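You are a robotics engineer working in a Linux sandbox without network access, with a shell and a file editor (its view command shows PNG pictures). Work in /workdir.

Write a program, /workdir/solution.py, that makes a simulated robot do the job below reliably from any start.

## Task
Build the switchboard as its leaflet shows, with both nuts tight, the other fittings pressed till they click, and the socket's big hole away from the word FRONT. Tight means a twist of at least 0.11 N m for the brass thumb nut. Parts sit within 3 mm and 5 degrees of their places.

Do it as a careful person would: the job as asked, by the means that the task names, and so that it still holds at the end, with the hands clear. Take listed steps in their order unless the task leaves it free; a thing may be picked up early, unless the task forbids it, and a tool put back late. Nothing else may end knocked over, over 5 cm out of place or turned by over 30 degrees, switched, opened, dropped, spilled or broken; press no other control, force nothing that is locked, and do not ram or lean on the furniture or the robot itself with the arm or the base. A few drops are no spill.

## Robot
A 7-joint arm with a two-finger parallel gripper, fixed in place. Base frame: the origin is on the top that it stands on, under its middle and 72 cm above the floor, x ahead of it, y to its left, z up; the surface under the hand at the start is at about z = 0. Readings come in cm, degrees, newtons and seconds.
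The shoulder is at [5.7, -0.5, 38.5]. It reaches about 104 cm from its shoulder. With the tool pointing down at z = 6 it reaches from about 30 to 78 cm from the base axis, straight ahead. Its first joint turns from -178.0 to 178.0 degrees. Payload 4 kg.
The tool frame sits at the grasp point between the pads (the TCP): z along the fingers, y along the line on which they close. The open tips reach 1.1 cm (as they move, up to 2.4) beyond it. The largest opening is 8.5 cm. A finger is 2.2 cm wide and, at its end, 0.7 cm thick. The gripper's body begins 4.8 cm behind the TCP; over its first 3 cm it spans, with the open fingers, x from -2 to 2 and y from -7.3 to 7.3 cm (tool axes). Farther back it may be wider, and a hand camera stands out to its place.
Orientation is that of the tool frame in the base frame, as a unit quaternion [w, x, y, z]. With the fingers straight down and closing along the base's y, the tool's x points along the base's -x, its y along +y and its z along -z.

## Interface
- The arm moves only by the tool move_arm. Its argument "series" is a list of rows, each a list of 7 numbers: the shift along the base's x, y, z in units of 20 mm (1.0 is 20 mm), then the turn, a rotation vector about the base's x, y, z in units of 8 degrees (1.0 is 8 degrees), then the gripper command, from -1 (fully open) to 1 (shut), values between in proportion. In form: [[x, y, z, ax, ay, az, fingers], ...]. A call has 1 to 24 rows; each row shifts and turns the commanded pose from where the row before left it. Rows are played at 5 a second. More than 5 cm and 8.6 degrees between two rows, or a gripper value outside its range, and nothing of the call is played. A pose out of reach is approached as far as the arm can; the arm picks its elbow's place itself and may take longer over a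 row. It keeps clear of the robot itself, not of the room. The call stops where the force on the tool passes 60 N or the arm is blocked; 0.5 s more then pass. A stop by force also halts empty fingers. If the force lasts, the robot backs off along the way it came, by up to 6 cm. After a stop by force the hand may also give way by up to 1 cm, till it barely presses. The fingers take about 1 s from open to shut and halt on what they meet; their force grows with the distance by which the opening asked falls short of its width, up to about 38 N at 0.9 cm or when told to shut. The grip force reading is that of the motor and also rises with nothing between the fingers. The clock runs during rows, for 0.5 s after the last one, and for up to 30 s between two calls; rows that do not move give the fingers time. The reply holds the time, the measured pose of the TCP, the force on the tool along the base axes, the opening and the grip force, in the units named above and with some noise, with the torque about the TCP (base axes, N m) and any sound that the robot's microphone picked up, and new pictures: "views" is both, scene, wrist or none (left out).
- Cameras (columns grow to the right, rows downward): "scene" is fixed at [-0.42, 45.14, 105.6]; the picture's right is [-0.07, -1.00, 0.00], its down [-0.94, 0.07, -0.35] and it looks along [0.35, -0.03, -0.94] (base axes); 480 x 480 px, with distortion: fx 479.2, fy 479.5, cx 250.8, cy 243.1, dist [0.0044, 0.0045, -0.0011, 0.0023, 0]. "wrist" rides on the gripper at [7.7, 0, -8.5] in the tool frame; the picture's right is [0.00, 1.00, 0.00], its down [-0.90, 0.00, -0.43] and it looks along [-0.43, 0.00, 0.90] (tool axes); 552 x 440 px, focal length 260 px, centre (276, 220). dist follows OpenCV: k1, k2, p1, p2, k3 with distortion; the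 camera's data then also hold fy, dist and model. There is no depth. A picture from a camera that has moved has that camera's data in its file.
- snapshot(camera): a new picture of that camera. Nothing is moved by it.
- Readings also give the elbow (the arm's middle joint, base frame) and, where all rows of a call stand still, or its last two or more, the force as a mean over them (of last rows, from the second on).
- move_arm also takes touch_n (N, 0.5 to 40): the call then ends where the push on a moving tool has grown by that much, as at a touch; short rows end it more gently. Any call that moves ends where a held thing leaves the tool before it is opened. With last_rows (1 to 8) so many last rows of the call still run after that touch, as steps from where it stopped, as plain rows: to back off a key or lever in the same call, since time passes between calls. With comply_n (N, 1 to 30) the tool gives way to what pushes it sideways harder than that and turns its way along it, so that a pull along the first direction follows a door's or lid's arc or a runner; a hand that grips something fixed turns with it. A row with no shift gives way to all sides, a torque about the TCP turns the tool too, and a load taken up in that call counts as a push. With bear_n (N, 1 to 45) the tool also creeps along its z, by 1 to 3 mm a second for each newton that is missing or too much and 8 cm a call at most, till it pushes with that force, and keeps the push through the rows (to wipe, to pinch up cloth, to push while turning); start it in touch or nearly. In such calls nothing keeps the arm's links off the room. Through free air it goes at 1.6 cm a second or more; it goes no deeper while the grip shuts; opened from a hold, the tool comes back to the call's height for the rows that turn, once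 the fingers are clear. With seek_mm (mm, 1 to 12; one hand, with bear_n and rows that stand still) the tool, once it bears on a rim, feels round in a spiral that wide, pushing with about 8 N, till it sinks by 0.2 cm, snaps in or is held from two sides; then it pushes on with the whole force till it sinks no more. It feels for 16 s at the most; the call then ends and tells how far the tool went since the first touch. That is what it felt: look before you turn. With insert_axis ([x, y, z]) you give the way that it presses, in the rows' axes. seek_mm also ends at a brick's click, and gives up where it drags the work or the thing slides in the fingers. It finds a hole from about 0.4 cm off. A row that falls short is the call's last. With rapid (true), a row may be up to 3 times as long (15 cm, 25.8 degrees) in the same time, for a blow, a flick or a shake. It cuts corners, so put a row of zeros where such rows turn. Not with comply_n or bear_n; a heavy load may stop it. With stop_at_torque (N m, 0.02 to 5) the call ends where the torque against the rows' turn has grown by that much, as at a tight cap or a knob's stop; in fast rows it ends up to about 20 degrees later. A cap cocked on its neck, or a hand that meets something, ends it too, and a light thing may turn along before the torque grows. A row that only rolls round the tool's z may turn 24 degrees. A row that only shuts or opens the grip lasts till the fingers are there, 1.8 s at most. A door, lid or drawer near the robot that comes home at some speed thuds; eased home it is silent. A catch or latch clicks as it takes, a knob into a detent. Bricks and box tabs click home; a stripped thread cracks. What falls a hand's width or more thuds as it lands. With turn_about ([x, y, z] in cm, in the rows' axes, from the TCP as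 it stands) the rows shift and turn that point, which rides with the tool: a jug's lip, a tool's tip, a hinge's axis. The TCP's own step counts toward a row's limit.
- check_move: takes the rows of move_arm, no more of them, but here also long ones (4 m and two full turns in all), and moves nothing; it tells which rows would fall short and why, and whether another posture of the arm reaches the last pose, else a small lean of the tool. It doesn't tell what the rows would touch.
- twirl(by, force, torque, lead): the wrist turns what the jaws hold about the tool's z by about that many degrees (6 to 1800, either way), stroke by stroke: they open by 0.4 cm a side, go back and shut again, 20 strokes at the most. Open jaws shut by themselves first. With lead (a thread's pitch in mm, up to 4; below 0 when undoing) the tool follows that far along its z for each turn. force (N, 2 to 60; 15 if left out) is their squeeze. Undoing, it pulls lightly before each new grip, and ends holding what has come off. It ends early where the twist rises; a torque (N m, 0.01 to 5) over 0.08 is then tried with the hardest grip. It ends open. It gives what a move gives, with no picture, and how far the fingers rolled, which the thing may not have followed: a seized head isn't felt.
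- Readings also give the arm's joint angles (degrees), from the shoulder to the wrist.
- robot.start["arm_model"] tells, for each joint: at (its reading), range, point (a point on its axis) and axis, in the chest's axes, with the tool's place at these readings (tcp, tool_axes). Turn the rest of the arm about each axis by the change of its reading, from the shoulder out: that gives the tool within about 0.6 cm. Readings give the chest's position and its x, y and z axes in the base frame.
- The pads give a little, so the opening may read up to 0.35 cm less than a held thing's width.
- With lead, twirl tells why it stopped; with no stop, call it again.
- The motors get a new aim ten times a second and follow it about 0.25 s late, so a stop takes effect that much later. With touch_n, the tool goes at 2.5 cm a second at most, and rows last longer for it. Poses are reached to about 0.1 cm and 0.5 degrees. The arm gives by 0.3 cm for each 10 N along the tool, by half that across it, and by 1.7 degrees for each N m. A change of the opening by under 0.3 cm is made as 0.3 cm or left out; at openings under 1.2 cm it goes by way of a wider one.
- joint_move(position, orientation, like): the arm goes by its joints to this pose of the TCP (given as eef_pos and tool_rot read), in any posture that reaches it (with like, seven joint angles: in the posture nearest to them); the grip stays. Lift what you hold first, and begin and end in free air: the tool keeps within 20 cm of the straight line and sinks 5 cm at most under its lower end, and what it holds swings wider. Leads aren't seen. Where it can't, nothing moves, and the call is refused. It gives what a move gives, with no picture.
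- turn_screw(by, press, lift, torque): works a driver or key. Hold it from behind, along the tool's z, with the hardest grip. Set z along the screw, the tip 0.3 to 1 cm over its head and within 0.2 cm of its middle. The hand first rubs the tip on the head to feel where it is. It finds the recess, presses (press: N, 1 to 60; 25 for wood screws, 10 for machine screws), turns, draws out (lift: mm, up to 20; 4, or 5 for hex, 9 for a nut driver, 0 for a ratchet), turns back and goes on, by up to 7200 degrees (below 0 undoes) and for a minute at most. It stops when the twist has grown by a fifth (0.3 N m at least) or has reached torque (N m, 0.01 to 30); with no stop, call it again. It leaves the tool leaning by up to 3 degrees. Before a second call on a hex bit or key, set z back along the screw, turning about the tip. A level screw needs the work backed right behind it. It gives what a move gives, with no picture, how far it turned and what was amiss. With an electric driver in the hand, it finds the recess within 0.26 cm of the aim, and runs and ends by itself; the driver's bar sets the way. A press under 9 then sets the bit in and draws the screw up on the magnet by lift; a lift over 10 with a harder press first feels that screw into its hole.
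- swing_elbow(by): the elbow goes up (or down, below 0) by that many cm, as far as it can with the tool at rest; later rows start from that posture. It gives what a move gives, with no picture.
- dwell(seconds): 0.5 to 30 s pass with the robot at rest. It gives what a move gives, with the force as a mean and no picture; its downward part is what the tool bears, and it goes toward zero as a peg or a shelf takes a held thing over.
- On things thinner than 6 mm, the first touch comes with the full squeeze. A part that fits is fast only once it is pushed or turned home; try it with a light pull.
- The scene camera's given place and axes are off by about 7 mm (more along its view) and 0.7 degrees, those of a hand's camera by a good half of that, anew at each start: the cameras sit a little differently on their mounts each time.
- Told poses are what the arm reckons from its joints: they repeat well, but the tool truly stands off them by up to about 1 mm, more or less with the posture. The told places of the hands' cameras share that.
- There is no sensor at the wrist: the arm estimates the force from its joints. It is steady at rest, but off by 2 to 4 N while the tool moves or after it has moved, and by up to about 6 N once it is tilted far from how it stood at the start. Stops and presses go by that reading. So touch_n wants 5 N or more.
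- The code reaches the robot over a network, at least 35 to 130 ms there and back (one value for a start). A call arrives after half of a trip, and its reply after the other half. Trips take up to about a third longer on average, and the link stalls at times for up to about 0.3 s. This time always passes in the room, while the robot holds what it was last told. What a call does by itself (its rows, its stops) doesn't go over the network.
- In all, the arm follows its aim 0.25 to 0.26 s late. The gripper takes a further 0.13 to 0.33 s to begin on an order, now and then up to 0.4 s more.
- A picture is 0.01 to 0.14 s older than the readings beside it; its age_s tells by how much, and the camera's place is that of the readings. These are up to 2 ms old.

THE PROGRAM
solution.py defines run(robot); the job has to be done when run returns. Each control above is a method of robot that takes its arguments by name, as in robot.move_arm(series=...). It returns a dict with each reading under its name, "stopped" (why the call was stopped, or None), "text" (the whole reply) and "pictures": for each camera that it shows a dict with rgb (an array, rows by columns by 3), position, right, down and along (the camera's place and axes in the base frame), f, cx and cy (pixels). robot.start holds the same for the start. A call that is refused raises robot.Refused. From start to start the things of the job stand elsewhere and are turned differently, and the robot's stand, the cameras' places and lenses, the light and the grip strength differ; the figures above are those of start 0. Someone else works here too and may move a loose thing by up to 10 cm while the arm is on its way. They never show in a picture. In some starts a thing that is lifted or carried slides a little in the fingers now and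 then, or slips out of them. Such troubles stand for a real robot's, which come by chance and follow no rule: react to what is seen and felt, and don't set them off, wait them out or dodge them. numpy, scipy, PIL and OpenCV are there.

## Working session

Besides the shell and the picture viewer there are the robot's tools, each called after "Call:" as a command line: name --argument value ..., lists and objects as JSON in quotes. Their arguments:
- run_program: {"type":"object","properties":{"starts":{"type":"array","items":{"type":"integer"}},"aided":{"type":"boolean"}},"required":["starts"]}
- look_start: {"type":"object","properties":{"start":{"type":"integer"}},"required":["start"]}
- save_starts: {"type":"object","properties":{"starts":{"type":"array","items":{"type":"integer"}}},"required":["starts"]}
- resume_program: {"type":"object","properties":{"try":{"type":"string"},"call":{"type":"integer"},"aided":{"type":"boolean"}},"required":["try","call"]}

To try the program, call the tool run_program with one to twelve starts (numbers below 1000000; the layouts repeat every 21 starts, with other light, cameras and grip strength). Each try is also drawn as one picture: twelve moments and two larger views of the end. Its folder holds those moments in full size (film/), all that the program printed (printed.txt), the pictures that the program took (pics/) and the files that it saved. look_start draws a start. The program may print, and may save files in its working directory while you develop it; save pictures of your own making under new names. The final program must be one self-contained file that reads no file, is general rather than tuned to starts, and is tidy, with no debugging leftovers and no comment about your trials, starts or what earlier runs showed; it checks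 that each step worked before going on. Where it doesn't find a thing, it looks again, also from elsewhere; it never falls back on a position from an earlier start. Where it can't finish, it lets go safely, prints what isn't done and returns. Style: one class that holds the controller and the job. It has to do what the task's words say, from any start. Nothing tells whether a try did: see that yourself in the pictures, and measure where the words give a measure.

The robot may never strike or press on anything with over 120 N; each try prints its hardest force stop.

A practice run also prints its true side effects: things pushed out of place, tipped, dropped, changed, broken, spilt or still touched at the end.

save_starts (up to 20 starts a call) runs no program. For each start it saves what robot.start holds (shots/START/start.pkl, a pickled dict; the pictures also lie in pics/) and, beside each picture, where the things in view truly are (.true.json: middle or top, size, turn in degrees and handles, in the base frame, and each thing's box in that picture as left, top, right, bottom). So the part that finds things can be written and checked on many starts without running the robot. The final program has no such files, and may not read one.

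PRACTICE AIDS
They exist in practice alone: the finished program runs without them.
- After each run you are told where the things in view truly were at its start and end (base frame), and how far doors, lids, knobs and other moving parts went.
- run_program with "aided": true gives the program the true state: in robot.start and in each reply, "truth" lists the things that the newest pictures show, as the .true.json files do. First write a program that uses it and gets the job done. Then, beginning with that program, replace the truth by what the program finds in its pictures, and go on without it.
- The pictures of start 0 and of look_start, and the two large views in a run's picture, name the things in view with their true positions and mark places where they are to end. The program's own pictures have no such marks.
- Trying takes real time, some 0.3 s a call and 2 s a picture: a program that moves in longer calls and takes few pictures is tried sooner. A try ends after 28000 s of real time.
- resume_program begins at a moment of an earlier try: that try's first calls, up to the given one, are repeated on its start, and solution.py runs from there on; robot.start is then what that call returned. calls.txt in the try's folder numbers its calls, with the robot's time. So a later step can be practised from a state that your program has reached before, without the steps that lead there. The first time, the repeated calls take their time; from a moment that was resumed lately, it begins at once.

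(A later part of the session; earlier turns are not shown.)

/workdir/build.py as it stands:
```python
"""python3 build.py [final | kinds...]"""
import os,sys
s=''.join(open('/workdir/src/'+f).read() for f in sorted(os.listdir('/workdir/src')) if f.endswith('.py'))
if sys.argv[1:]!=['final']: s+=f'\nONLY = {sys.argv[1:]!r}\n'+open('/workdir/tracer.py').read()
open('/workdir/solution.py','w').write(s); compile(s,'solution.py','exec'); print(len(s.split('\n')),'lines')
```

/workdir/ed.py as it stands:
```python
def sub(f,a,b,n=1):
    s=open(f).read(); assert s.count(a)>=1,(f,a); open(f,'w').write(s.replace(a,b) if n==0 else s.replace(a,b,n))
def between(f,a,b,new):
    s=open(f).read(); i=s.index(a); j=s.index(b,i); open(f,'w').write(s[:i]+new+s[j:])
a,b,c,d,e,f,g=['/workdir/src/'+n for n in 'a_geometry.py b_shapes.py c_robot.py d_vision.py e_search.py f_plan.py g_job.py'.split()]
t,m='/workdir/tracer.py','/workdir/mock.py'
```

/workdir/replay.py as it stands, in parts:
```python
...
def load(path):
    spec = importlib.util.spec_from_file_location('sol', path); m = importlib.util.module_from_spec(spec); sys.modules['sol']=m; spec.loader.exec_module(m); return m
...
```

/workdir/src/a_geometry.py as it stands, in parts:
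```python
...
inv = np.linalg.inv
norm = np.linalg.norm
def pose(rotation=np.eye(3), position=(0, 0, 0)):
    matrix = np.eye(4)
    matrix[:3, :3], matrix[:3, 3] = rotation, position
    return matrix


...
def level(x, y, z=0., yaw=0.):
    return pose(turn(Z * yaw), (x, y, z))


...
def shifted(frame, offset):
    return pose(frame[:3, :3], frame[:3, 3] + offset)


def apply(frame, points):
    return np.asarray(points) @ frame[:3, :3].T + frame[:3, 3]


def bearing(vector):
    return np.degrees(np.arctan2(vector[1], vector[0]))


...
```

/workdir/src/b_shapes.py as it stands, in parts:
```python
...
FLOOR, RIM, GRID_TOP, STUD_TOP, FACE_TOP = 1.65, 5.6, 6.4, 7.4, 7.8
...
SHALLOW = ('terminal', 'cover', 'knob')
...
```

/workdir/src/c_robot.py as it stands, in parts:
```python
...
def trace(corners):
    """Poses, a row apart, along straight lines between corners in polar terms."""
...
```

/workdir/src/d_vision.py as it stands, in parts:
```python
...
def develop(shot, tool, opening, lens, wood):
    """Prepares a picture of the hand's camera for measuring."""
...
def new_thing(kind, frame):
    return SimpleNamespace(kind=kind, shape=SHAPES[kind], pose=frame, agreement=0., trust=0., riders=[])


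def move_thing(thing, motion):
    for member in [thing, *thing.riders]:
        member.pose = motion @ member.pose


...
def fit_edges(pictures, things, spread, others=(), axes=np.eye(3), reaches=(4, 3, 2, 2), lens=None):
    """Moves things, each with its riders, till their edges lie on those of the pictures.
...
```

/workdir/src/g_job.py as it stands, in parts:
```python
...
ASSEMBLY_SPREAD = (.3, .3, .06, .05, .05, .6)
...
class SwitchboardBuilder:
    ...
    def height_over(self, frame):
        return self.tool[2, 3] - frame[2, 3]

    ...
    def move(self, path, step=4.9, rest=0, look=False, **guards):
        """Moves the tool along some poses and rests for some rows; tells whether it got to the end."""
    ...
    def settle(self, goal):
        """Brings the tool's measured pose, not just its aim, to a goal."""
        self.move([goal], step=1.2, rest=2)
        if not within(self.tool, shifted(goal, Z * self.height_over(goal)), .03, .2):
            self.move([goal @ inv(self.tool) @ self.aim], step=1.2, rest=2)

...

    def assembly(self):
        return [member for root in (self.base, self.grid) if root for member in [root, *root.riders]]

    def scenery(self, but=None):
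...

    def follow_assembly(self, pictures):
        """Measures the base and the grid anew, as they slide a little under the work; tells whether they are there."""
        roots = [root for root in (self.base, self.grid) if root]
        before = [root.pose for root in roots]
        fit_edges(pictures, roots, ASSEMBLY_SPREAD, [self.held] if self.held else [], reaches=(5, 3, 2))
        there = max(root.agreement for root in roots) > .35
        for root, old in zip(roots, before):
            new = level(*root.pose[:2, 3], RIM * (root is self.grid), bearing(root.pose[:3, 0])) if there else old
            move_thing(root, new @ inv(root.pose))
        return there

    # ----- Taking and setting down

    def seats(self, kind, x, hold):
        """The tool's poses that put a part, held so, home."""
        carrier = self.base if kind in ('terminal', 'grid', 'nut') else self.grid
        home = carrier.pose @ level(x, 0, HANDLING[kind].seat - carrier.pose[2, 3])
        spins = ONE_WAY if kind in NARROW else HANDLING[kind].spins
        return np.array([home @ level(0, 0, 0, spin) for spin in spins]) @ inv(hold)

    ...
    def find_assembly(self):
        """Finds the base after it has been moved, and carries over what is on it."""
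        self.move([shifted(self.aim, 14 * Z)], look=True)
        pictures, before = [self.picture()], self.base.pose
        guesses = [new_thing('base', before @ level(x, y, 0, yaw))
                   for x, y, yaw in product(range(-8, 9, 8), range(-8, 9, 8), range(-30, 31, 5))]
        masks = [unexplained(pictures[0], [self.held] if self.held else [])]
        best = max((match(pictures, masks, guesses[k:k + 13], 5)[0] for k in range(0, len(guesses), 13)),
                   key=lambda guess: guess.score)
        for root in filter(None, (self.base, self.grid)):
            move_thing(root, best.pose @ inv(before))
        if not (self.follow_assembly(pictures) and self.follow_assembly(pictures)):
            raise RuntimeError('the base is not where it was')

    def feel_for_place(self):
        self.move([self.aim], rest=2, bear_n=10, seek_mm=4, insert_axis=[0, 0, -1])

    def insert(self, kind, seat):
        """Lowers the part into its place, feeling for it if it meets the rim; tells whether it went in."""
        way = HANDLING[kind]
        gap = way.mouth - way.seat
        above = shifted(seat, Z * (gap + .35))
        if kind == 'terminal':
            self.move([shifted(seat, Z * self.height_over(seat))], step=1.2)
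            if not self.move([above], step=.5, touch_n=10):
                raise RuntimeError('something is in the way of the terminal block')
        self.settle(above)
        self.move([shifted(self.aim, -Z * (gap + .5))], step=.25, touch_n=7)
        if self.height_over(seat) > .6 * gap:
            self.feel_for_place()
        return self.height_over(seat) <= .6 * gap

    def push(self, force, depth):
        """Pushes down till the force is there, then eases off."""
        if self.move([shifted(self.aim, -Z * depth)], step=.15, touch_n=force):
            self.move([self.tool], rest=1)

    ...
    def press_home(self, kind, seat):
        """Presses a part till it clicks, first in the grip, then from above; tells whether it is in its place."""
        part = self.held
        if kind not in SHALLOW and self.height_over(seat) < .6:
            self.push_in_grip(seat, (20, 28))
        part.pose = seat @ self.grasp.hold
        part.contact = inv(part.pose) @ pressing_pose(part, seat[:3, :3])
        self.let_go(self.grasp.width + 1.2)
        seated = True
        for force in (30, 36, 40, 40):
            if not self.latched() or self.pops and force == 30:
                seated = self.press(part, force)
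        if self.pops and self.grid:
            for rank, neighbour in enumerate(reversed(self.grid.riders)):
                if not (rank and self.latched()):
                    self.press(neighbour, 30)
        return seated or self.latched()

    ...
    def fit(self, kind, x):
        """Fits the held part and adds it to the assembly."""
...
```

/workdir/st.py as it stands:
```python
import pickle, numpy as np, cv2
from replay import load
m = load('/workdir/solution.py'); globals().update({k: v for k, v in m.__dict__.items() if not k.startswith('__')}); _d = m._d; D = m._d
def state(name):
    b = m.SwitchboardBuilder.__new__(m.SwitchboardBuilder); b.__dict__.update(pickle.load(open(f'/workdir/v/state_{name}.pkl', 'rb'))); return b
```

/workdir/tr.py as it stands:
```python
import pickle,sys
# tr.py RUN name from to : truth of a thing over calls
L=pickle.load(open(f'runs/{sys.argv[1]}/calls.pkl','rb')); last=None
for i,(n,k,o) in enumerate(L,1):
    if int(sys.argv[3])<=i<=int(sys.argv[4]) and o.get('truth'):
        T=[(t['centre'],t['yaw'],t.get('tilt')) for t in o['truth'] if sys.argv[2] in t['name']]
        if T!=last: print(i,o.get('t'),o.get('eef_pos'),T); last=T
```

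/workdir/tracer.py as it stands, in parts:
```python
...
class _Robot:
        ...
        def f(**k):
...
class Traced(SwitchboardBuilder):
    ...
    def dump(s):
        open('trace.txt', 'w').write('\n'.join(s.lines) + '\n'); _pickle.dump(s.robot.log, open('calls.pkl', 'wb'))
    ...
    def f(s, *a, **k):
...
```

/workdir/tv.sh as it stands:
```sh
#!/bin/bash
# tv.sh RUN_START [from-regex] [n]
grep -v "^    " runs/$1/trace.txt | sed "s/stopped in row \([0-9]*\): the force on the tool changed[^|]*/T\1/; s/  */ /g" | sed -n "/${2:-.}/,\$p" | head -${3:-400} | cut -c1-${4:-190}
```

```bash
cd /workdir && python3 build.py && cat > f1.py <<'E'
import glob, pickle, sys, time
from st import *
def un(f):
    if not f: return None
    t = new_thing(f[0], f[1].copy()); t.riders = [un(x) for x in f[2]]; return t
S = [d for f in sorted(glob.glob('runs/029_*/follows.pkl')) for d in pickle.load(open(f, 'rb')) if d['held']]
print(len(S)); out = []
for d in S:
    P = [develop(s, t, o, d['lens'], d['wood']) for s, t, o in d['pics']]; held = un(d['held'])
    res = []
    for slide in (0, -.3, .3, -.6, .6):
        roots = [r for r in (un(d['base']), un(d['grid'])) if r]
        ax = roots[0].pose[:3, 0].copy()
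        for r in roots: move_thing(r, pose(position=ax * slide))
        t0 = time.time(); fit_edges(P, roots, ASSEMBLY_SPREAD, [held], reaches=(5, 3, 2)); dt = time.time() - t0
        res.append([((inv(d['post'][i][1]) @ r.pose)[0, 3], r.agreement) for i, r in enumerate(roots)])
    out.append((d['run'], d['step'], res))
    k = -1
    print(d['run'][9:], d['step'][0][:5], ' '.join(f'{r[k][0]:5.2f}/{r[k][1]:.2f}' for r in res), ' | ', ' '.join(f'{r[0][0]:5.2f}/{r[0][1]:.2f}' for r in res[:3]), f'{dt:.2f}')
E
python3 f1.py > v/f1.txt; head -60 v/f1.txt; grep start98 v/f1.txt
```

```text
1911 lines
154
start100 termi  0.00/0.80 -0.01/0.80  0.06/0.74 -0.33/0.72  0.67/0.69  |   0.00/0.80 -0.01/0.80  0.06/0.74 0.03
start100 grid  0.00/0.81 -0.00/0.81  0.00/0.81 -0.66/0.72  0.65/0.71  |   0.00/0.81 -0.00/0.81  0.00/0.81 0.05
start100 nut -0.00/0.80 -0.20/0.54  0.00/0.80 -0.42/0.56  0.25/0.64  |  -0.00/0.61 -0.01/0.59  0.17/0.56 0.09
start100 nut  0.00/0.80 -0.18/0.71  0.24/0.72 -0.46/0.60  0.65/0.60  |   0.00/0.67 -0.08/0.61  0.16/0.55 0.09
start100 rocke -0.00/0.85 -0.22/0.67  0.01/0.83 -0.75/0.57  0.14/0.75  |   0.00/0.68  0.00/0.68  0.09/0.51 0.13
start100 rocke -0.00/0.81 -0.27/0.59  0.03/0.81 -0.52/0.50  0.30/0.58  |   0.00/0.63 -0.05/0.58  0.02/0.61 0.15
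start100 rocke  0.00/0.79 -0.24/0.56  0.27/0.64 -0.35/0.58  0.37/0.61  |   0.00/0.61 -0.02/0.54  0.02/0.60 0.16
start100 regul -0.00/0.75 -0.33/0.55  0.29/0.58 -0.60/0.59  0.55/0.59  |   0.00/0.58 -0.02/0.54  0.03/0.53 0.19
start100 indic -0.00/0.79 -0.27/0.56  0.27/0.55 -0.45/0.49  0.57/0.56  |  -0.00/0.39 -0.08/0.46  0.14/0.54 0.20
start100 socke  0.00/0.66 -0.22/0.55  0.35/0.67 -0.39/0.64  0.39/0.59  |  -0.00/0.42 -0.11/0.41  0.07/0.46 0.25
start100 charg  0.00/0.83 -0.25/0.48  0.09/0.57 -0.53/0.52  0.50/0.52  |   0.00/0.56 -0.01/0.59  0.37/0.49 0.21
start100 cover  0.00/0.77 -0.22/0.61  0.17/0.69 -0.55/0.54  0.55/0.56  |   0.00/0.53 -0.04/0.50  0.05/0.56 0.22
start100 knob  0.00/0.74 -0.18/0.53  0.22/0.60 -0.56/0.49  0.56/0.54  |   0.00/0.44 -0.30/0.44  0.30/0.47 0.29
start101 termi  0.00/0.81 -0.00/0.82  0.00/0.82 -0.62/0.71  0.42/0.70  |   0.00/0.81 -0.00/0.82  0.00/0.82 0.04
start101 grid -0.00/0.79  0.00/0.79  0.00/0.79 -0.64/0.73  0.66/0.71  |  -0.00/0.79  0.00/0.79  0.00/0.79 0.05
start101 nut  0.00/0.77 -0.08/0.70  0.21/0.51 -0.36/0.74  0.68/0.57  |   0.00/0.84 -0.03/0.74  0.27/0.70 0.05
start101 nut -0.00/0.79 -0.25/0.62  0.24/0.72 -0.56/0.56  0.46/0.63  |   0.00/0.70 -0.34/0.53  0.02/0.71 0.09
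start101 rocke  0.00/0.88 -0.37/0.72  0.02/0.84 -0.42/0.63  0.55/0.60  |  -0.00/0.72  0.02/0.73  0.06/0.65 0.11
start101 rocke -0.00/0.91 -0.10/0.81  0.03/0.87 -0.57/0.65  0.49/0.57  |   0.00/0.62 -0.07/0.61  0.07/0.55 0.14
start101 rocke  0.00/0.90 -0.18/0.73  0.15/0.75 -0.58/0.62  0.45/0.65  |   0.00/0.65 -0.18/0.56  0.01/0.68 0.12
start101 regul -0.00/0.87 -0.24/0.78  0.28/0.75 -0.57/0.72  0.54/0.60  |  -0.00/0.67 -0.00/0.64  0.01/0.64 0.19
start101 indic  0.00/0.81 -0.24/0.64  0.24/0.60 -0.56/0.57  0.57/0.56  |  -0.00/0.64 -0.04/0.64  0.02/0.65 0.22
start101 socke  0.00/0.81 -0.21/0.52  0.26/0.55 -0.56/0.51  0.53/0.51  |   0.00/0.65 -0.03/0.68  0.02/0.66 0.24
start101 charg  0.00/0.82 -0.18/0.49  0.03/0.65 -0.51/0.51  0.52/0.62  |  -0.00/0.75 -0.01/0.74  0.35/0.72 0.19
start101 cover  0.00/0.81 -0.23/0.67  0.14/0.73 -0.55/0.61  0.55/0.61  |   0.00/0.69 -0.04/0.69  0.00/0.72 0.33
start101 knob  0.00/0.82 -0.21/0.71  0.31/0.72 -0.56/0.63  0.58/0.63  |   0.00/0.82 -0.30/0.81  0.27/0.83 0.24
start102 termi  0.00/0.86 -0.00/0.86  0.00/0.84 -0.42/0.69  0.55/0.69  |   0.00/0.86 -0.00/0.86  0.00/0.84 0.04
start102 grid -0.00/0.85 -0.00/0.85  0.00/0.85 -0.67/0.75  0.59/0.75  |  -0.00/0.85 -0.00/0.85  0.00/0.85 0.05
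start102 nut  0.00/0.85 -0.16/0.73  0.09/0.57 -0.71/0.50  0.64/0.54  |  -0.00/0.79  0.00/0.78  0.16/0.69 0.07
start102 nut  0.00/0.74 -0.18/0.70  0.22/0.66 -0.53/0.65  0.67/0.65  |   0.00/0.78 -0.33/0.59  0.04/0.72 0.09
start102 rocke  0.00/0.93 -0.15/0.81  0.03/0.90 -0.65/0.62  0.20/0.76  |   0.00/0.70 -0.01/0.73  0.03/0.66 0.13
start102 rocke  0.00/0.95 -0.18/0.73  0.01/0.94 -0.42/0.68  0.60/0.62  |   0.00/0.77  0.00/0.77  0.02/0.75 0.13
start102 rocke  0.00/0.94 -0.21/0.72  0.18/0.72 -0.57/0.73  0.58/0.68  |  -0.00/0.77 -0.03/0.74 -0.00/0.75 0.17
start102 regul  0.00/0.87 -0.23/0.75  0.29/0.69 -0.57/0.72  0.56/0.66  |  -0.00/0.69 -0.01/0.67  0.10/0.62 0.19
start102 indic  0.00/0.78 -0.24/0.59  0.28/0.55 -0.56/0.48  0.57/0.56  |  -0.00/0.63 -0.03/0.65  0.04/0.60 0.19
start102 socke  0.00/0.81 -0.32/0.55  0.24/0.56 -0.58/0.55  0.53/0.51  |   0.00/0.74 -0.30/0.68  0.30/0.67 0.17
start102 charg  0.00/0.88 -0.11/0.61  0.11/0.61 -0.52/0.56  0.53/0.57  |  -0.00/0.70 -0.01/0.67  0.33/0.59 0.22
start102 cover  0.00/0.81 -0.25/0.66  0.25/0.66 -0.56/0.59  0.53/0.56  |   0.00/0.53 -0.06/0.54  0.06/0.57 0.35
start102 knob  0.00/0.81 -0.30/0.61  0.30/0.71 -0.56/0.65  0.56/0.68  |   0.00/0.73 -0.30/0.64  0.30/0.67 0.32
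start103 termi  0.00/0.84 -0.00/0.85  0.08/0.78 -0.27/0.73  0.51/0.71  |   0.00/0.84 -0.00/0.85  0.08/0.78 0.04
start103 grid  0.00/0.85 -0.00/0.86  0.00/0.85 -0.64/0.77  0.62/0.77  |   0.00/0.85 -0.00/0.86  0.00/0.85 0.05
start103 nut  0.00/0.92 -0.26/0.70  0.00/0.91 -0.69/0.60  0.25/0.73  |   0.00/0.76  0.01/0.75  0.20/0.66 0.08
start103 nut  0.00/0.75 -0.24/0.53  0.23/0.65 -0.49/0.61  0.61/0.55  |   0.00/0.67 -0.15/0.67  0.11/0.72 0.08
start103 rocke  0.00/0.93 -0.24/0.74  0.03/0.91 -0.59/0.66  0.20/0.74  |   0.00/0.70 -0.01/0.74  0.05/0.72 0.11
start103 rocke -0.00/0.89 -0.26/0.71  0.01/0.87 -0.58/0.66  0.61/0.57  |  -0.00/0.72 -0.09/0.70  0.17/0.66 0.15
start103 rocke  0.00/0.91 -0.16/0.71  0.27/0.73 -0.59/0.67  0.41/0.64  |   0.00/0.70 -0.04/0.61  0.04/0.69 0.17
start103 regul -0.00/0.89 -0.34/0.74  0.25/0.64 -0.57/0.70  0.57/0.63  |   0.00/0.66 -0.01/0.67  0.05/0.68 0.18
start103 indic -0.00/0.83 -0.26/0.61  0.32/0.60 -0.55/0.59  0.57/0.52  |   0.00/0.72 -0.07/0.70  0.02/0.73 0.21
start103 socke  0.00/0.79 -0.28/0.62  0.20/0.77 -0.55/0.68  0.36/0.71  |  -0.00/0.52 -0.12/0.60  0.12/0.55 0.19
start103 charg -0.00/0.85 -0.07/0.57  0.23/0.53 -0.52/0.59  0.54/0.58  |   0.00/0.79 -0.01/0.79  0.34/0.85 0.19
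start103 cover -0.00/0.82 -0.20/0.66  0.20/0.69 -0.58/0.61  0.55/0.62  |   0.00/0.63 -0.04/0.61  0.04/0.70 0.30
start103 knob  0.00/0.79 -0.30/0.61  0.22/0.62 -0.56/0.59  0.57/0.65  |   0.00/0.80 -0.30/0.83  0.30/0.82 0.34
start75 termi  0.00/0.82 -0.00/0.82  0.00/0.82 -0.45/0.73  0.50/0.72  |   0.00/0.82 -0.00/0.82  0.00/0.82 0.04
start75 grid  0.00/0.73 -0.01/0.73  0.00/0.74 -0.63/0.66  0.65/0.65  |   0.00/0.73 -0.01/0.73  0.00/0.74 0.06
start75 nut -0.00/0.88 -0.15/0.78  0.01/0.87 -0.56/0.54  0.21/0.72  |   0.00/0.73 -0.00/0.73  0.09/0.66 0.09
start75 nut  0.00/0.89 -0.00/0.88  0.18/0.79 -0.21/0.60  0.46/0.57  |  -0.00/0.66 -0.03/0.69  0.13/0.69 0.08
start75 rocke  0.00/0.81 -0.22/0.70  0.00/0.79 -0.51/0.63  0.51/0.70  |   0.00/0.64 -0.03/0.62  0.20/0.48 0.11
start75 rocke -0.00/0.81 -0.15/0.69  0.20/0.64 -0.59/0.64  0.68/0.57  |   0.00/0.67 -0.00/0.67  0.14/0.50 0.15
start75 rocke -0.00/0.86 -0.34/0.63  0.23/0.63 -0.60/0.56  0.53/0.55  |  -0.00/0.65 -0.16/0.53  0.13/0.59 0.14
start98 termi  0.00/0.82 -0.00/0.82  0.00/0.82 -0.44/0.65  0.53/0.67  |   0.00/0.82 -0.00/0.82  0.00/0.82 0.02
start98 grid  0.00/0.79 -0.00/0.79  0.00/0.80 -0.59/0.70  0.61/0.70  |   0.00/0.79 -0.00/0.79  0.00/0.80 0.04
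start98 nut  0.00/0.90 -0.06/0.85  0.01/0.89 -0.39/0.75  0.13/0.64  |  -0.00/0.71 -0.01/0.71  0.12/0.59 0.05
start98 nut -0.00/0.90 -0.05/0.70  0.23/0.84 -0.30/0.75  0.47/0.77  |   0.00/0.59 -0.16/0.56  0.10/0.62 0.04
start98 rocke  0.00/0.81 -0.18/0.70  0.15/0.85 -0.68/0.65  0.16/0.85  |   0.00/0.47 -0.36/0.41  0.56/0.71 0.08
start98 rocke  0.00/0.77 -0.27/0.65  0.06/0.83 -0.63/0.60  0.29/0.71  |  -0.00/0.48 -0.47/0.35  0.40/0.65 0.10
start98 rocke -0.00/0.88 -0.21/0.69  0.06/0.78 -0.60/0.62  0.42/0.63  |   0.00/0.46 -0.44/0.46  0.33/0.61 0.12
start98 regul  0.00/0.91 -0.06/0.76  0.22/0.73 -0.30/0.72  0.59/0.65  |   0.00/0.58 -0.29/0.49  0.11/0.65 0.18
start98 indic  0.00/0.56 -0.27/0.54  0.27/0.80 -0.76/0.54  0.49/0.56  |  -0.00/0.64 -0.70/0.55  0.15/0.66 0.14
```

```bash
cd /workdir && cat > f2.py <<'E'
import glob, pickle, sys, time
from st import *
def un(f):
    if not f: return None
    t = new_thing(f[0], f[1].copy()); t.riders = [un(x) for x in f[2]]; return t
S = [d for f in sorted(glob.glob('runs/029_*/follows.pkl')) for d in pickle.load(open(f, 'rb')) if d['held']]
part = int(sys.argv[1]); out = []
for d in S[part::2]:
    P = [develop(s, t, o, d['lens'], d['wood']) for s, t, o in d['pics']]; held = un(d['held'])
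    T = {t['name']: t for t in d['truth']}
    res = []
    for slide in np.arange(-1, 1.01, .1):
        roots = [r for r in (un(d['base']), un(d['grid'])) if r]
        fr = roots[-1].pose @ level(slide, 0)
        for r in roots: move_thing(r, level(*fr[:2, 3], RIM * (r.kind == 'grid'), bearing(fr[:3, 0])) @ inv(r.pose))
        fit_edges(P, roots, ASSEMBLY_SPREAD, [held], reaches=(5, 3, 2))
        row = []
        for r in roots:
            tr = [t for n, t in T.items() if ('grid' in n if r.kind == 'grid' else 'base' in n)]
            c = apply(inv(r.pose), tr[0]['centre']) if tr else np.full(3, np.nan)
            row.append((-c[0], -c[1], r.agreement))
        res.append((row * 2)[:2])
    out.append((d['run'], d['step'], np.array(res)))
pickle.dump(out, open(f'v/f2_{part}.pkl', 'wb'))
E
python3 -c "
import pickle;d=pickle.load(open('runs/029_start98/follows.pkl','rb'))[5];print([t['name'] for t in d['truth']])"
time (python3 f2.py 0 & python3 f2.py 1; wait)
```

```text
['switchboard base', 'grid frame', 'terminal block', 'brass thumb nut', 'brass thumb nut', 'rocker module', 'rocker module', 'rocker module', 'fan regulator module', 'red indicator module', 'socket module', 'black charger module', 'cover plate', 'regulator knob', 'steel thumb nut', 'dust washer']
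real	3m43.603s
user	7m15.101s
sys	0m1.616s
```

```bash
cd /workdir && cat > f3.py <<'E'
import pickle, numpy as np
D = pickle.load(open('v/f2_0.pkl', 'rb')) + pickle.load(open('v/f2_1.pkl', 'rb'))
R = np.array([d[2] for d in D])  # sample, slide, root, (x, y, ag)
sl = np.arange(-1, 1.01, .1)
nut = np.array([d[1][0] in ('nut',) for d in D]); late = np.array([d[1][0] not in ('nut', 'grid', 'terminal') for d in D])
e0 = R[:, 10, 1, 0]; print('old rms', np.nanstd(e0[late]), np.nanmax(abs(e0[late])), 'nut base', np.nanstd(R[nut, 10, 0, 0]), np.nanmax(abs(R[nut, 10, 0, 0])))
for wb in (0, .5, 1):
  for pen in (0, .05, .1, .2):
    for step, n in ((2, 3), (3, 2)):
        errs = []; 
        for off in range(-4, 5):
            idx = 10 + off + step * np.arange(-n, n + 1)
            sc = R[:, idx, 1, 2] + wb * R[:, idx, 0, 2] - pen * abs(np.arange(-n, n + 1) * step * .1)
            b = idx[sc.argmax(1)]; r = R[np.arange(len(R)), b]
            errs.append(np.where(nut, r[:, 0, 0], r[:, 1, 0]))
        E = abs(np.array(errs))
        print(wb, pen, step, 'off0: rms %.3f max %.2f >.15 %d | all: rms %.3f >.15 %.3f >.25 %.3f' % (np.sqrt(np.nanmean(E[4] ** 2)), np.nanmax(E[4]), (E[4] > .15).sum(), np.sqrt(np.nanmean(E ** 2)), (E > .15).mean(), (E > .25).mean()), [(D[i][0][9:], D[i][1][0], float(E[4, i].round(2))) for i in np.flatnonzero(E[4] > .17)][:5])
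E
python3 f3.py
```

```text
old rms 0.09397747326457317 0.2744301476206701 nut base 0.09027002409711599 0.2614786192260894
0 0 2 off0: rms 0.102 max 0.41 >.15 14 | all: rms 0.102 >.15 0.095 >.25 0.020 [('start103', 'socket', 0.17), ('start75', 'knob', 0.17), ('start89', 'nut', 0.27), ('start95', 'nut', 0.41), ('start96', 'nut', 0.26)]
0 0 3 off0: rms 0.095 max 0.34 >.15 12 | all: rms 0.100 >.15 0.096 >.25 0.018 [('start89', 'grid', 0.18), ('start89', 'nut', 0.26), ('start100', 'socket', 0.34), ('start75', 'grid', 0.18), ('start89', 'nut', 0.18)]
0 0.05 2 off0: rms 0.097 max 0.41 >.15 12 | all: rms 0.096 >.15 0.091 >.25 0.012 [('start103', 'socket', 0.17), ('start89', 'grid', 0.18), ('start89', 'nut', 0.27), ('start95', 'nut', 0.41), ('start75', 'grid', 0.18)]
0 0.05 3 off0: rms 0.091 max 0.26 >.15 11 | all: rms 0.100 >.15 0.095 >.25 0.017 [('start89', 'grid', 0.18), ('start89', 'nut', 0.26), ('start75', 'grid', 0.18), ('start89', 'terminal', 0.19), ('start89', 'nut', 0.18)]
0 0.1 2 off0: rms 0.097 max 0.41 >.15 12 | all: rms 0.097 >.15 0.091 >.25 0.014 [('start103', 'socket', 0.17), ('start89', 'grid', 0.18), ('start89', 'nut', 0.27), ('start95', 'nut', 0.41), ('start75', 'grid', 0.18)]
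0 0.1 3 off0: rms 0.091 max 0.26 >.15 11 | all: rms 0.103 >.15 0.100 >.25 0.019 [('start89', 'grid', 0.18), ('start89', 'nut', 0.26), ('start75', 'grid', 0.18), ('start89', 'terminal', 0.19), ('start89', 'nut', 0.18)]
0 0.2 2 off0: rms 0.092 max 0.27 >.15 12 | all: rms 0.103 >.15 0.110 >.25 0.019 [('start89', 'grid', 0.18), ('start89', 'nut', 0.27), ('start75', 'grid', 0.18), ('start89', 'terminal', 0.19), ('start89', 'nut', 0.19)]
0 0.2 3 off0: rms 0.092 max 0.26 >.15 12 | all: rms 0.106 >.15 0.109 >.25 0.023 [('start89', 'grid', 0.18), ('start89', 'nut', 0.26), ('start75', 'grid', 0.18), ('start89', 'terminal', 0.19), ('start89', 'nut', 0.18)]
0.5 0 2 off0: rms 0.092 max 0.27 >.15 11 | all: rms 0.094 >.15 0.086 >.25 0.009 [('start103', 'socket', 0.17), ('start75', 'knob', 0.17), ('start89', 'nut', 0.27), ('start75', 'grid', 0.18), ('start89', 'terminal', 0.19)]
0.5 0 3 off0: rms 0.099 max 0.35 >.15 13 | all: rms 0.097 >.15 0.093 >.25 0.013 [('start100', 'knob', 0.19), ('start103', 'socket', 0.35), ('start89', 'grid', 0.18), ('start89', 'nut', 0.26), ('start100', 'socket', 0.34)]
0.5 0.05 2 off0: rms 0.091 max 0.27 >.15 11 | all: rms 0.096 >.15 0.089 >.25 0.012 [('start103', 'socket', 0.17), ('start89', 'grid', 0.18), ('start89', 'nut', 0.27), ('start75', 'grid', 0.18), ('start89', 'terminal', 0.19)]
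0.5 0.05 3 off0: rms 0.099 max 0.35 >.15 13 | all: rms 0.098 >.15 0.095 >.25 0.016 [('start100', 'knob', 0.19), ('start103', 'socket', 0.35), ('start89', 'grid', 0.18), ('start89', 'nut', 0.26), ('start100', 'socket', 0.34)]
0.5 0.1 2 off0: rms 0.091 max 0.27 >.15 11 | all: rms 0.097 >.15 0.089 >.25 0.013 [('start103', 'socket', 0.17), ('start89', 'grid', 0.18), ('start89', 'nut', 0.27), ('start75', 'grid', 0.18), ('start89', 'terminal', 0.19)]
0.5 0.1 3 off0: rms 0.096 max 0.34 >.15 13 | all: rms 0.098 >.15 0.099 >.25 0.014 [('start100', 'knob', 0.19), ('start89', 'grid', 0.18), ('start89', 'nut', 0.26), ('start100', 'socket', 0.34), ('start75', 'grid', 0.18)]
0.5 0.2 2 off0: rms 0.093 max 0.27 >.15 12 | all: rms 0.097 >.15 0.095 >.25 0.011 [('start103', 'socket', 0.17), ('start89', 'grid', 0.18), ('start89', 'nut', 0.27), ('start75', 'grid', 0.18), ('start89', 'terminal', 0.19)]
0.5 0.2 3 off0: rms 0.093 max 0.26 >.15 13 | all: rms 0.100 >.15 0.103 >.25 0.016 [('start100', 'knob', 0.19), ('start89', 'grid', 0.18), ('start89', 'nut', 0.26), ('start75', 'grid', 0.18), ('start89', 'terminal', 0.19)]
1 0 2 off0: rms 0.095 max 0.30 >.15 12 | all: rms 0.096 >.15 0.087 >.25 0.014 [('start103', 'socket', 0.17), ('start75', 'knob', 0.17), ('start89', 'nut', 0.27), ('start96', 'nut', 0.3), ('start75', 'grid', 0.18)]
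1 0 3 off0: rms 0.102 max 0.35 >.15 14 | all: rms 0.097 >.15 0.095 >.25 0.014 [('start100', 'knob', 0.19), ('start103', 'socket', 0.35), ('start89', 'grid', 0.18), ('start89', 'nut', 0.26), ('start96', 'nut', 0.3)]
1 0.05 2 off0: rms 0.092 max 0.27 >.15 11 | all: rms 0.095 >.15 0.086 >.25 0.011 [('start103', 'socket', 0.17), ('start89', 'grid', 0.18), ('start89', 'nut', 0.27), ('start75', 'grid', 0.18), ('start89', 'terminal', 0.19)]
1 0.05 3 off0: rms 0.099 max 0.35 >.15 13 | all: rms 0.098 >.15 0.095 >.25 0.015 [('start100', 'knob', 0.19), ('start103', 'socket', 0.35), ('start89', 'grid', 0.18), ('start89', 'nut', 0.26), ('start100', 'socket', 0.34)]
1 0.1 2 off0: rms 0.092 max 0.27 >.15 11 | all: rms 0.098 >.15 0.092 >.25 0.014 [('start103', 'socket', 0.17), ('start89', 'grid', 0.18), ('start89', 'nut', 0.27), ('start75', 'grid', 0.18), ('start89', 'terminal', 0.19)]
1 0.1 3 off0: rms 0.100 max 0.35 >.15 13 | all: rms 0.099 >.15 0.100 >.25 0.017 [('start100', 'knob', 0.19), ('start103', 'socket', 0.35), ('start89', 'grid', 0.18), ('start89', 'nut', 0.26), ('start100', 'socket', 0.34)]
1 0.2 2 off0: rms 0.093 max 0.27 >.15 12 | all: rms 0.100 >.15 0.105 >.25 0.018 [('start103', 'socket', 0.17), ('start89', 'grid', 0.18), ('start89', 'nut', 0.27), ('start75', 'grid', 0.18), ('start89', 'terminal', 0.19)]
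1 0.2 3 off0: rms 0.101 max 0.35 >.15 14 | all: rms 0.103 >.15 0.110 >.25 0.022 [('start100', 'knob', 0.19), ('start103', 'socket', 0.35), ('start89', 'grid', 0.18), ('start89', 'nut', 0.26), ('start100', 'socket', 0.34)]
```

```bash
cd /workdir && cat > sl.py <<'E'
import pickle, glob, sys, re, numpy as np
for run in sorted(sum([glob.glob(f'runs/{p}*') for p in sys.argv[1:]], [])):
    try: L = pickle.load(open(run + '/calls.pkl', 'rb'))
    except Exception: continue
    tr = open(run + '/trace.txt').read()
    for q in re.finditer(r'!! #(\d+) t(\d+) \w+: the (\w+) slipped', tr):
        n = int(q[1]) - 1; name, k, o = L[n]
        j = n
        while not (L[j][0] == 'move_arm' and L[j][1]['series'][0][6] < .9): j -= 1
        base = [t for _, _, oo in L[:n] for t in oo.get('truth') or [] if t['name'] == 'switchboard base']
        if not base: continue
        b = base[-1]; yaw = np.radians(b.get('turn', b.get('yaw', 0)))
        d = np.array(o['eef_pos'][:2]) - b['centre'][:2]
        loc = np.array([d @ [np.cos(yaw), np.sin(yaw)], d @ [-np.sin(yaw), np.cos(yaw)]])
        p0 = np.array(L[j + 1][2]['eef_pos']); t0 = L[j + 1][2]['t']
        print(run[5:], q[3], 'call', n + 1, 'since grip %.1fs' % (o['t'] - t0), 'calls', n - j - 1, 'dist %.0f' % np.linalg.norm(np.array(o['eef_pos']) - p0), 'z', o['eef_pos'][2], 'loc', loc.round(0), (o['stopped'] or '')[:30])
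E
python3 - <<'E'
import pickle
L=pickle.load(open('/workdir/runs/029_start98/calls.pkl','rb'))
print([t for t in L[3][2]['truth']][:2])
E
python3 sl.py 02
```

```text
[{'name': 'switchboard base', 'centre': [26.2, 39.7, 3.7], 'size': [32.0, 8.4, 7.4], 'yaw': -90.0, 'tilt': 0, 'foot_top_z': [0.0, 7.4]}, {'name': 'grid frame', 'centre': [16.6, 36.2, 0.4], 'size': [28.0, 5.5, 0.8], 'yaw': -87.0, 'tilt': 0, 'foot_top_z': [0.0, 0.8]}]
021_start0 grid call 42 since grip 1.2s calls 1 dist 3 z 5.85 loc [  5. -10.] stopped in row 3: the held thi
021_start0 nut call 68 since grip 1.4s calls 1 dist 3 z 6.07 loc [22. -8.] stopped in row 3: the held thi
024_start1 grid call 42 since grip 3.1s calls 3 dist 11 z 11.45 loc [ 2. -6.] stopped in row 5: the held thi
024_start1 nut call 100 since grip 3.2s calls 3 dist 10 z 10.6 loc [ 3. -9.] stopped in row 5: the held thi
024_start1 indicator call 327 since grip 20.8s calls 7 dist 32 z 10.1 loc [  3. -12.] stopped in row 8: the held thi
024_start3 indicator call 251 since grip 16.9s calls 9 dist 30 z 14.41 loc [ -1. -13.] stopped in row 13: the held th
024_start6 rocker call 128 since grip 5.1s calls 3 dist 13 z 13.02 loc [13. 14.] stopped in row 9: the held thi
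024_start7 nut call 78 since grip 2.6s calls 3 dist 3 z 5.95 loc [-27.  -4.] stopped in row 1: the held thi
027_start10 grid call 51 since grip 4.8s calls 3 dist 14 z 11.25 loc [2. 1.] stopped in row 12: the held th
027_start10 nut call 98 since grip 1.3s calls 1 dist 3 z 5.94 loc [22. -3.] stopped in row 3: the held thi
027_start11 grid call 43 since grip 2.4s calls 3 dist 3 z 5.98 loc [  3. -10.] stopped in row 1: the held thi
027_start11 regulator call 227 since grip 4.3s calls 3 dist 28 z 6.59 loc [-29. -12.] stopped in row 8: the held thi
027_start14 rocker call 119 since grip 7.0s calls 3 dist 17 z 14.22 loc [-3. -7.] stopped in row 23: the held th
027_start16 rocker call 179 since grip 4.4s calls 3 dist 28 z 16.36 loc [-9. -3.] stopped in row 10: the held th
027_start16 rocker call 207 since grip 3.6s calls 3 dist 10 z 8.86 loc [-34.  -7.] stopped in row 5: the held thi
027_start16 charger call 340 since grip 3.8s calls 3 dist 13 z 5.11 loc [-19. -15.] stopped in row 4: the held thi
027_start16 knob call 399 since grip 1.5s calls 1 dist 3 z 6.2 loc [-19.   7.] stopped in row 3: the held thi
027_start5 rocker call 168 since grip 7.8s calls 3 dist 28 z 13.41 loc [  9. -14.] stopped in row 24: the held th
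028_start10 rocker call 167 since grip 4.9s calls 3 dist 6 z 5.43 loc [-38.  -8.] stopped in row 7: the held thi
028_start10 rocker call 181 since grip 5.8s calls 3 dist 7 z 9.0 loc [-35. -11.] stopped in row 15: the held th
028_start66 rocker call 195 since grip 1.4s calls 1 dist 3 z 7.87 loc [-21. -19.] stopped in row 3: the held thi
028_start75 grid call 41 since grip 4.3s calls 3 dist 11 z 13.02 loc [-1. -7.] stopped in row 6: the held thi
029_start100 rocker call 127 since grip 3.5s calls 3 dist 8 z 9.97 loc [ 11. -20.] stopped in row 7: the held thi
029_start100 rocker call 155 since grip 7.0s calls 3 dist 26 z 14.2 loc [-6. -3.] stopped in row 24: the held th
029_start100 socket call 340 since grip 3.5s calls 3 dist 13 z 17.46 loc [ -4. -22.] stopped in row 6: the held thi
029_start103 nut call 88 since grip 1.4s calls 1 dist 3 z 6.03 loc [ 13. -10.] stopped in row 3: the held thi
029_start75 rocker call 135 since grip 4.1s calls 3 dist 11 z 12.67 loc [-26.   2.] stopped in row 9: the held thi
029_start75 rocker call 164 since grip 3.2s calls 3 dist 9 z 12.35 loc [-28.  -4.] stopped in row 5: the held thi
029_start89 cover call 292 since grip 4.1s calls 3 dist 16 z 15.06 loc [-1.  4.] stopped in row 8: the held thi
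029_start97 rocker call 135 since grip 17.5s calls 6 dist 61 z 11.18 loc [-26. -17.] stopped in row 19: the held th
029_start98 rocker call 130 since grip 6.1s calls 3 dist 11 z 13.24 loc [  3. -12.] stopped in row 19: the held th
```

```bash
cd /workdir && cat > e40.py <<'E'
from ed import *
between(g, "    def follow_assembly(self, pictures):", "    # ----- Taking and setting down", '''    def place_assembly(self, frames):
        """Puts the base and the grid, with all that is on them, level at two poses."""
        for root, frame, height in zip(self.roots(), frames, (0, RIM)):
            move_thing(root, level(*frame[:2, 3], height, bearing(frame[:3, 0])) @ inv(root.pose))

    def follow_assembly(self, pictures):
        """Measures the base and the grid anew, as they slide a little under the work; tells whether they are there.

        Their edges repeat along the board, so the fit is begun from several places along it.
        """
        roots = self.roots()
        before, fits = [root.pose for root in roots], []
        for slide in np.linspace(-.8, .8, 9):
            self.place_assembly([before[-1] @ level(slide, 0)] * 2)
            fit_edges(pictures, roots, ASSEMBLY_SPREAD, [self.held] if self.held else [], reaches=(5, 3, 2))
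            agreement = (roots[0].agreement + 2 * roots[-1].agreement) / 3
            fits.append((agreement - .02 * abs(slide), [root.pose for root in roots]))
        self.agreement, frames = max(fits, key=lambda fit: fit[0])
        self.place_assembly(frames if self.agreement > .4 else before)
        return self.agreement > .4

''')
sub(g, "self.agreement, frames = max", "agreement, frames = max"); sub(g, "self.agreement > .4", "agreement > .4", 0)
sub(g, '''    def assembly(self):
        return [member for root in (self.base, self.grid) if root for member in [root, *root.riders]]
''', '''    def roots(self):
        return [root for root in (self.base, self.grid) if root]

    def assembly(self):
        return [member for root in self.roots() for member in [root, *root.riders]]
''')
sub(g, '''        for root in filter(None, (self.base, self.grid)):
            move_thing(root, best.pose @ inv(before))
''', '''        self.place_assembly([best.pose] * 2)
''')
between(g, "        above = shifted(seat, Z * (gap + .35))", "    def push(self", '''        above, slack = shifted(seat, Z * (gap + .35)), min(.6 * gap, .6)
        self.move([shifted(seat, Z * self.height_over(seat))], step=1.2)
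        if not self.move([above], step=.5, touch_n=10):
            return False
        self.settle(above)
        self.move([shifted(self.aim, -Z * (gap + .5))], step=.25, touch_n=7)
        if self.height_over(seat) > slack:
            self.feel_for_place()
        return self.height_over(seat) <= slack

''')
sub(g, "if kind not in SHALLOW and self.height_over(seat) < .6:", "if kind not in SHALLOW:")
E
PYTHONPATH=. python3 e40.py && ./tv.sh 029_start97 "=== ('grid" 32 220; python3 tr.py 029_start97 "grid" 38 52
```

```text
===== ('grid', 0) t=77.5
#30 t78 plan_grasp() -> grasp[90. 46. 3. -6. 5. 53.] fin1 p-8 sk0 w2.6 c5 
#32 t84 travel() -> True P[ 8.61 43.75 9.57][-6. 5. 52.] q[ 75 49 -24 103 38 41 20] 
#32 t84 recognise() -> grid[ 8.19 41.17 0.4 ] y53.5 up1.00 ag0.90 tr1.44 
#32 t84 plan_grasp() -> grasp[90. 46. 3. -7. 5. 53.] fin1 p-8 sk0 w2.6 c2 
 #35 move_ {'touch_n': 10} z2.65 F[-0.4, 0.3, 1.9] w4.2 
#37 t91 take() -> True w2.56 [ 0.17 -2.35 2.67] rot[-7.97 -0. -0. ]
#40 t98 travel() -> True P[28.4 29.73 11.27][ 5. 6. -41.] q[ 47 40 -3 116 -6 30 -34] 
#40 t98 measure_hold(pic) -> True [ 0.16 -2.3 2.89] rot[-6.53 -0.14 -0. ] grid[27.9 31.88 8.83] y-81.3 up1.00 ag0.76 tr1.44
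#40 t98 follow_assembly([1]) -> True base[27.85 31.99 3.7 ] y-81.9 up1.00 ag0.81 tr1.01
#42 t100 settle(P[28.33 29.73 10.63][ 4. 5. -42.]) -> None err[ 0.05 -0.04 -0. ][-0.02 -0.12 0.08]
 #43 move_ {'touch_n': 7} z9.04 F[0.6, -0.7, 0.9] w2.56 T9
#43 t103 insert() -> True left[ 0.03 -0.02 0.56]
 #44 move_ {'touch_n': 25} z12.08 F[0.8, 0.4, 0.1] w2.56 
#44 t105 plan_set_down(0) -> P[10.78 37.93 2.88][ 5. 4. -49.] 
#46 t109 travel() -> True P[10.78 37.93 5.38][ 5. 4. -49.] q[ 76 49 -4 114 -3 21 -46] 
 #47 move_ {'touch_n': 7} z2.85 F[-0.5, 0.4, 2.8] w2.56 
#49 t113 plan_grasp() -> grasp[ 78. 41. 3. 6. 5. -48.] fin1 p-8 sk0 w2.6 c2 
#51 t115 travel() -> True P[11.74 38.44 9.55][ 6. 5. -47.] q[ 74 44 -5 112 -4 29 -44] 
#51 t115 recognise() -> grid[ 9.68 39.95 0.38] y-60.2 up1.00 ag0.90 tr1.40 
#51 t115 plan_grasp() -> grasp[ 78. 41. 3. 6. 5. -48.] fin1 p-8 sk0 w2.6 c2 
 #54 move_ {'touch_n': 10} z2.57 F[0.2, -0.7, 1.4] w4.16 
#56 t122 take() -> True w2.56 [ 0.07 -2.35 2.59] rot[-7.97 0. -0. ]
#58 t126 travel() -> True P[28.47 29.71 11.18][ 5. 6. -40.] q[ 48 41 -2 115 -7 31 -34] 
#58 t126 measure_hold(pic) -> True [ 0.07 -2.34 2.61] rot[-7.64 0.35 -0. ] grid[27.85 32. 8.97] y-81.7 up1.00 ag0.76 tr1.40
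#58 t126 follow_assembly([1]) -> True base[27.86 32. 3.7 ] y-81.9 up1.00 ag0.86 tr1.01
#60 t129 settle(P[28.47 29.74 10.36][ 5. 6. -41.]) -> None err[ 0.03 0.01 -0.01][-0.21 -0.29 0.13]
 #61 move_ {'touch_n': 7} z8.19 F[0.1, 2.5, 2.7] w2.56 T10
#61 t132 insert() -> True left[-0.01 0.08 -0.02]
#63 t134 complete(grid, 0) -> None 
===== ('nut', -12.4) t=134.4
#63 t134 plan_grasp() -> grasp[ 56. 25. 3. 4. 7. -26.] fin1 p-8 sk0 w2.1 c6 
38 None None [([7.8, 41.4, 3.7], 53.0, 0)]
39 96.7 [28.44, 29.63, 11.33] [([28.0, 32.0, 9.1], -82.0, 0)]
40 97.7 [28.44, 29.62, 11.31] [([28.0, 32.0, 9.0], -82.0, 0)]
41 99.3 [28.31, 29.62, 10.68] [([27.9, 32.0, 8.4], -82.0, 1)]
42 100.5 [28.38, 29.69, 10.63] [([28.0, 32.1, 8.4], -82.0, 1)]
43 102.9 [28.36, 29.71, 9.04] [([28.0, 32.1, 7.0], -82.0, 4)]
44 104.7 [28.35, 29.75, 12.08] [([28.0, 32.1, 10.0], -82.0, 3)]
45 None None [([28.0, 32.1, 9.9], -82.0, 3)]
46 108.6 [10.77, 37.95, 5.34] [([9.5, 40.0, 3.2], -60.0, 3)]
47 110.6 [10.82, 37.98, 2.85] [([9.6, 40.0, 0.7], -60.0, 1)]
48 112.2 [10.8, 37.96, 2.75] [([9.6, 40.0, 0.4], -60.0, 0)]
```

```bash
cd /workdir && python3 build.py final && awk 'length>120{print FILENAME": "FNR": "length}' src/*.py; python3 -m pyflakes solution.py 2>&1 | head; python3 - <<'E'
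import ast,re
s=open('/workdir/solution.py').read(); t=ast.parse(s)
names=[n.name for n in ast.walk(t) if isinstance(n,ast.FunctionDef)]+[x.id for n in t.body if isinstance(n,ast.Assign) for x in ast.walk(n.targets[0]) if isinstance(x,ast.Name)]
print([n for n in names if len(re.findall(r'\b'+n+r'\b',s))<2])
for f in ast.walk(t):
    if isinstance(f,ast.FunctionDef):
        used={n.id for n in ast.walk(f) if isinstance(n,ast.Name) and isinstance(n.ctx,ast.Load)}
        st={n.id for n in ast.walk(f) if isinstance(n,ast.Name) and isinstance(n.ctx,ast.Store)}|{a.arg for a in f.args.args}
        u=st-used-{'_'}
        if u: print(f.name,u)
print([f.name for f in ast.walk(t) if isinstance(f,ast.FunctionDef) and not ast.get_docstring(f)])
E
```

```text
1839 lines
src/b_shapes.py: 70: 154
src/b_shapes.py: 93: 128
src/e_search.py: 60: 124
src/g_job.py: 302: 137
src/g_job.py: 330: 125
src/g_job.py: 507: 121
python3.13: No module named pyflakes
['run', '__init__']
handling {'presser', 'mouth', 'lean', 'seat', 'hover', 'spins', 'floor', 'grips'}
['pose', 'turns', 'level', 'shifted', 'apply', 'bearing', 'wrap', 'block', 'disc', 'frame_of', 'module', 'inside', 'from_polar', 'within', 'tones_of', 'project', 'in_view', 'subpixels', 'new_thing', 'move_thing', 'middle_of', 'mean_known', 'merit', 'cell_of', 'module_handling', 'opening_for', 'backed_off', 'run', '__init__', 'measured_pose', 'height_over', 'rows_to', 'set_fingers', 'in_reach', 'roots', 'assembly', 'scenery', 'room', 'update_map', 'forget', 'seat_costs', 'feel_for_place', 'latched', 'build']
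```

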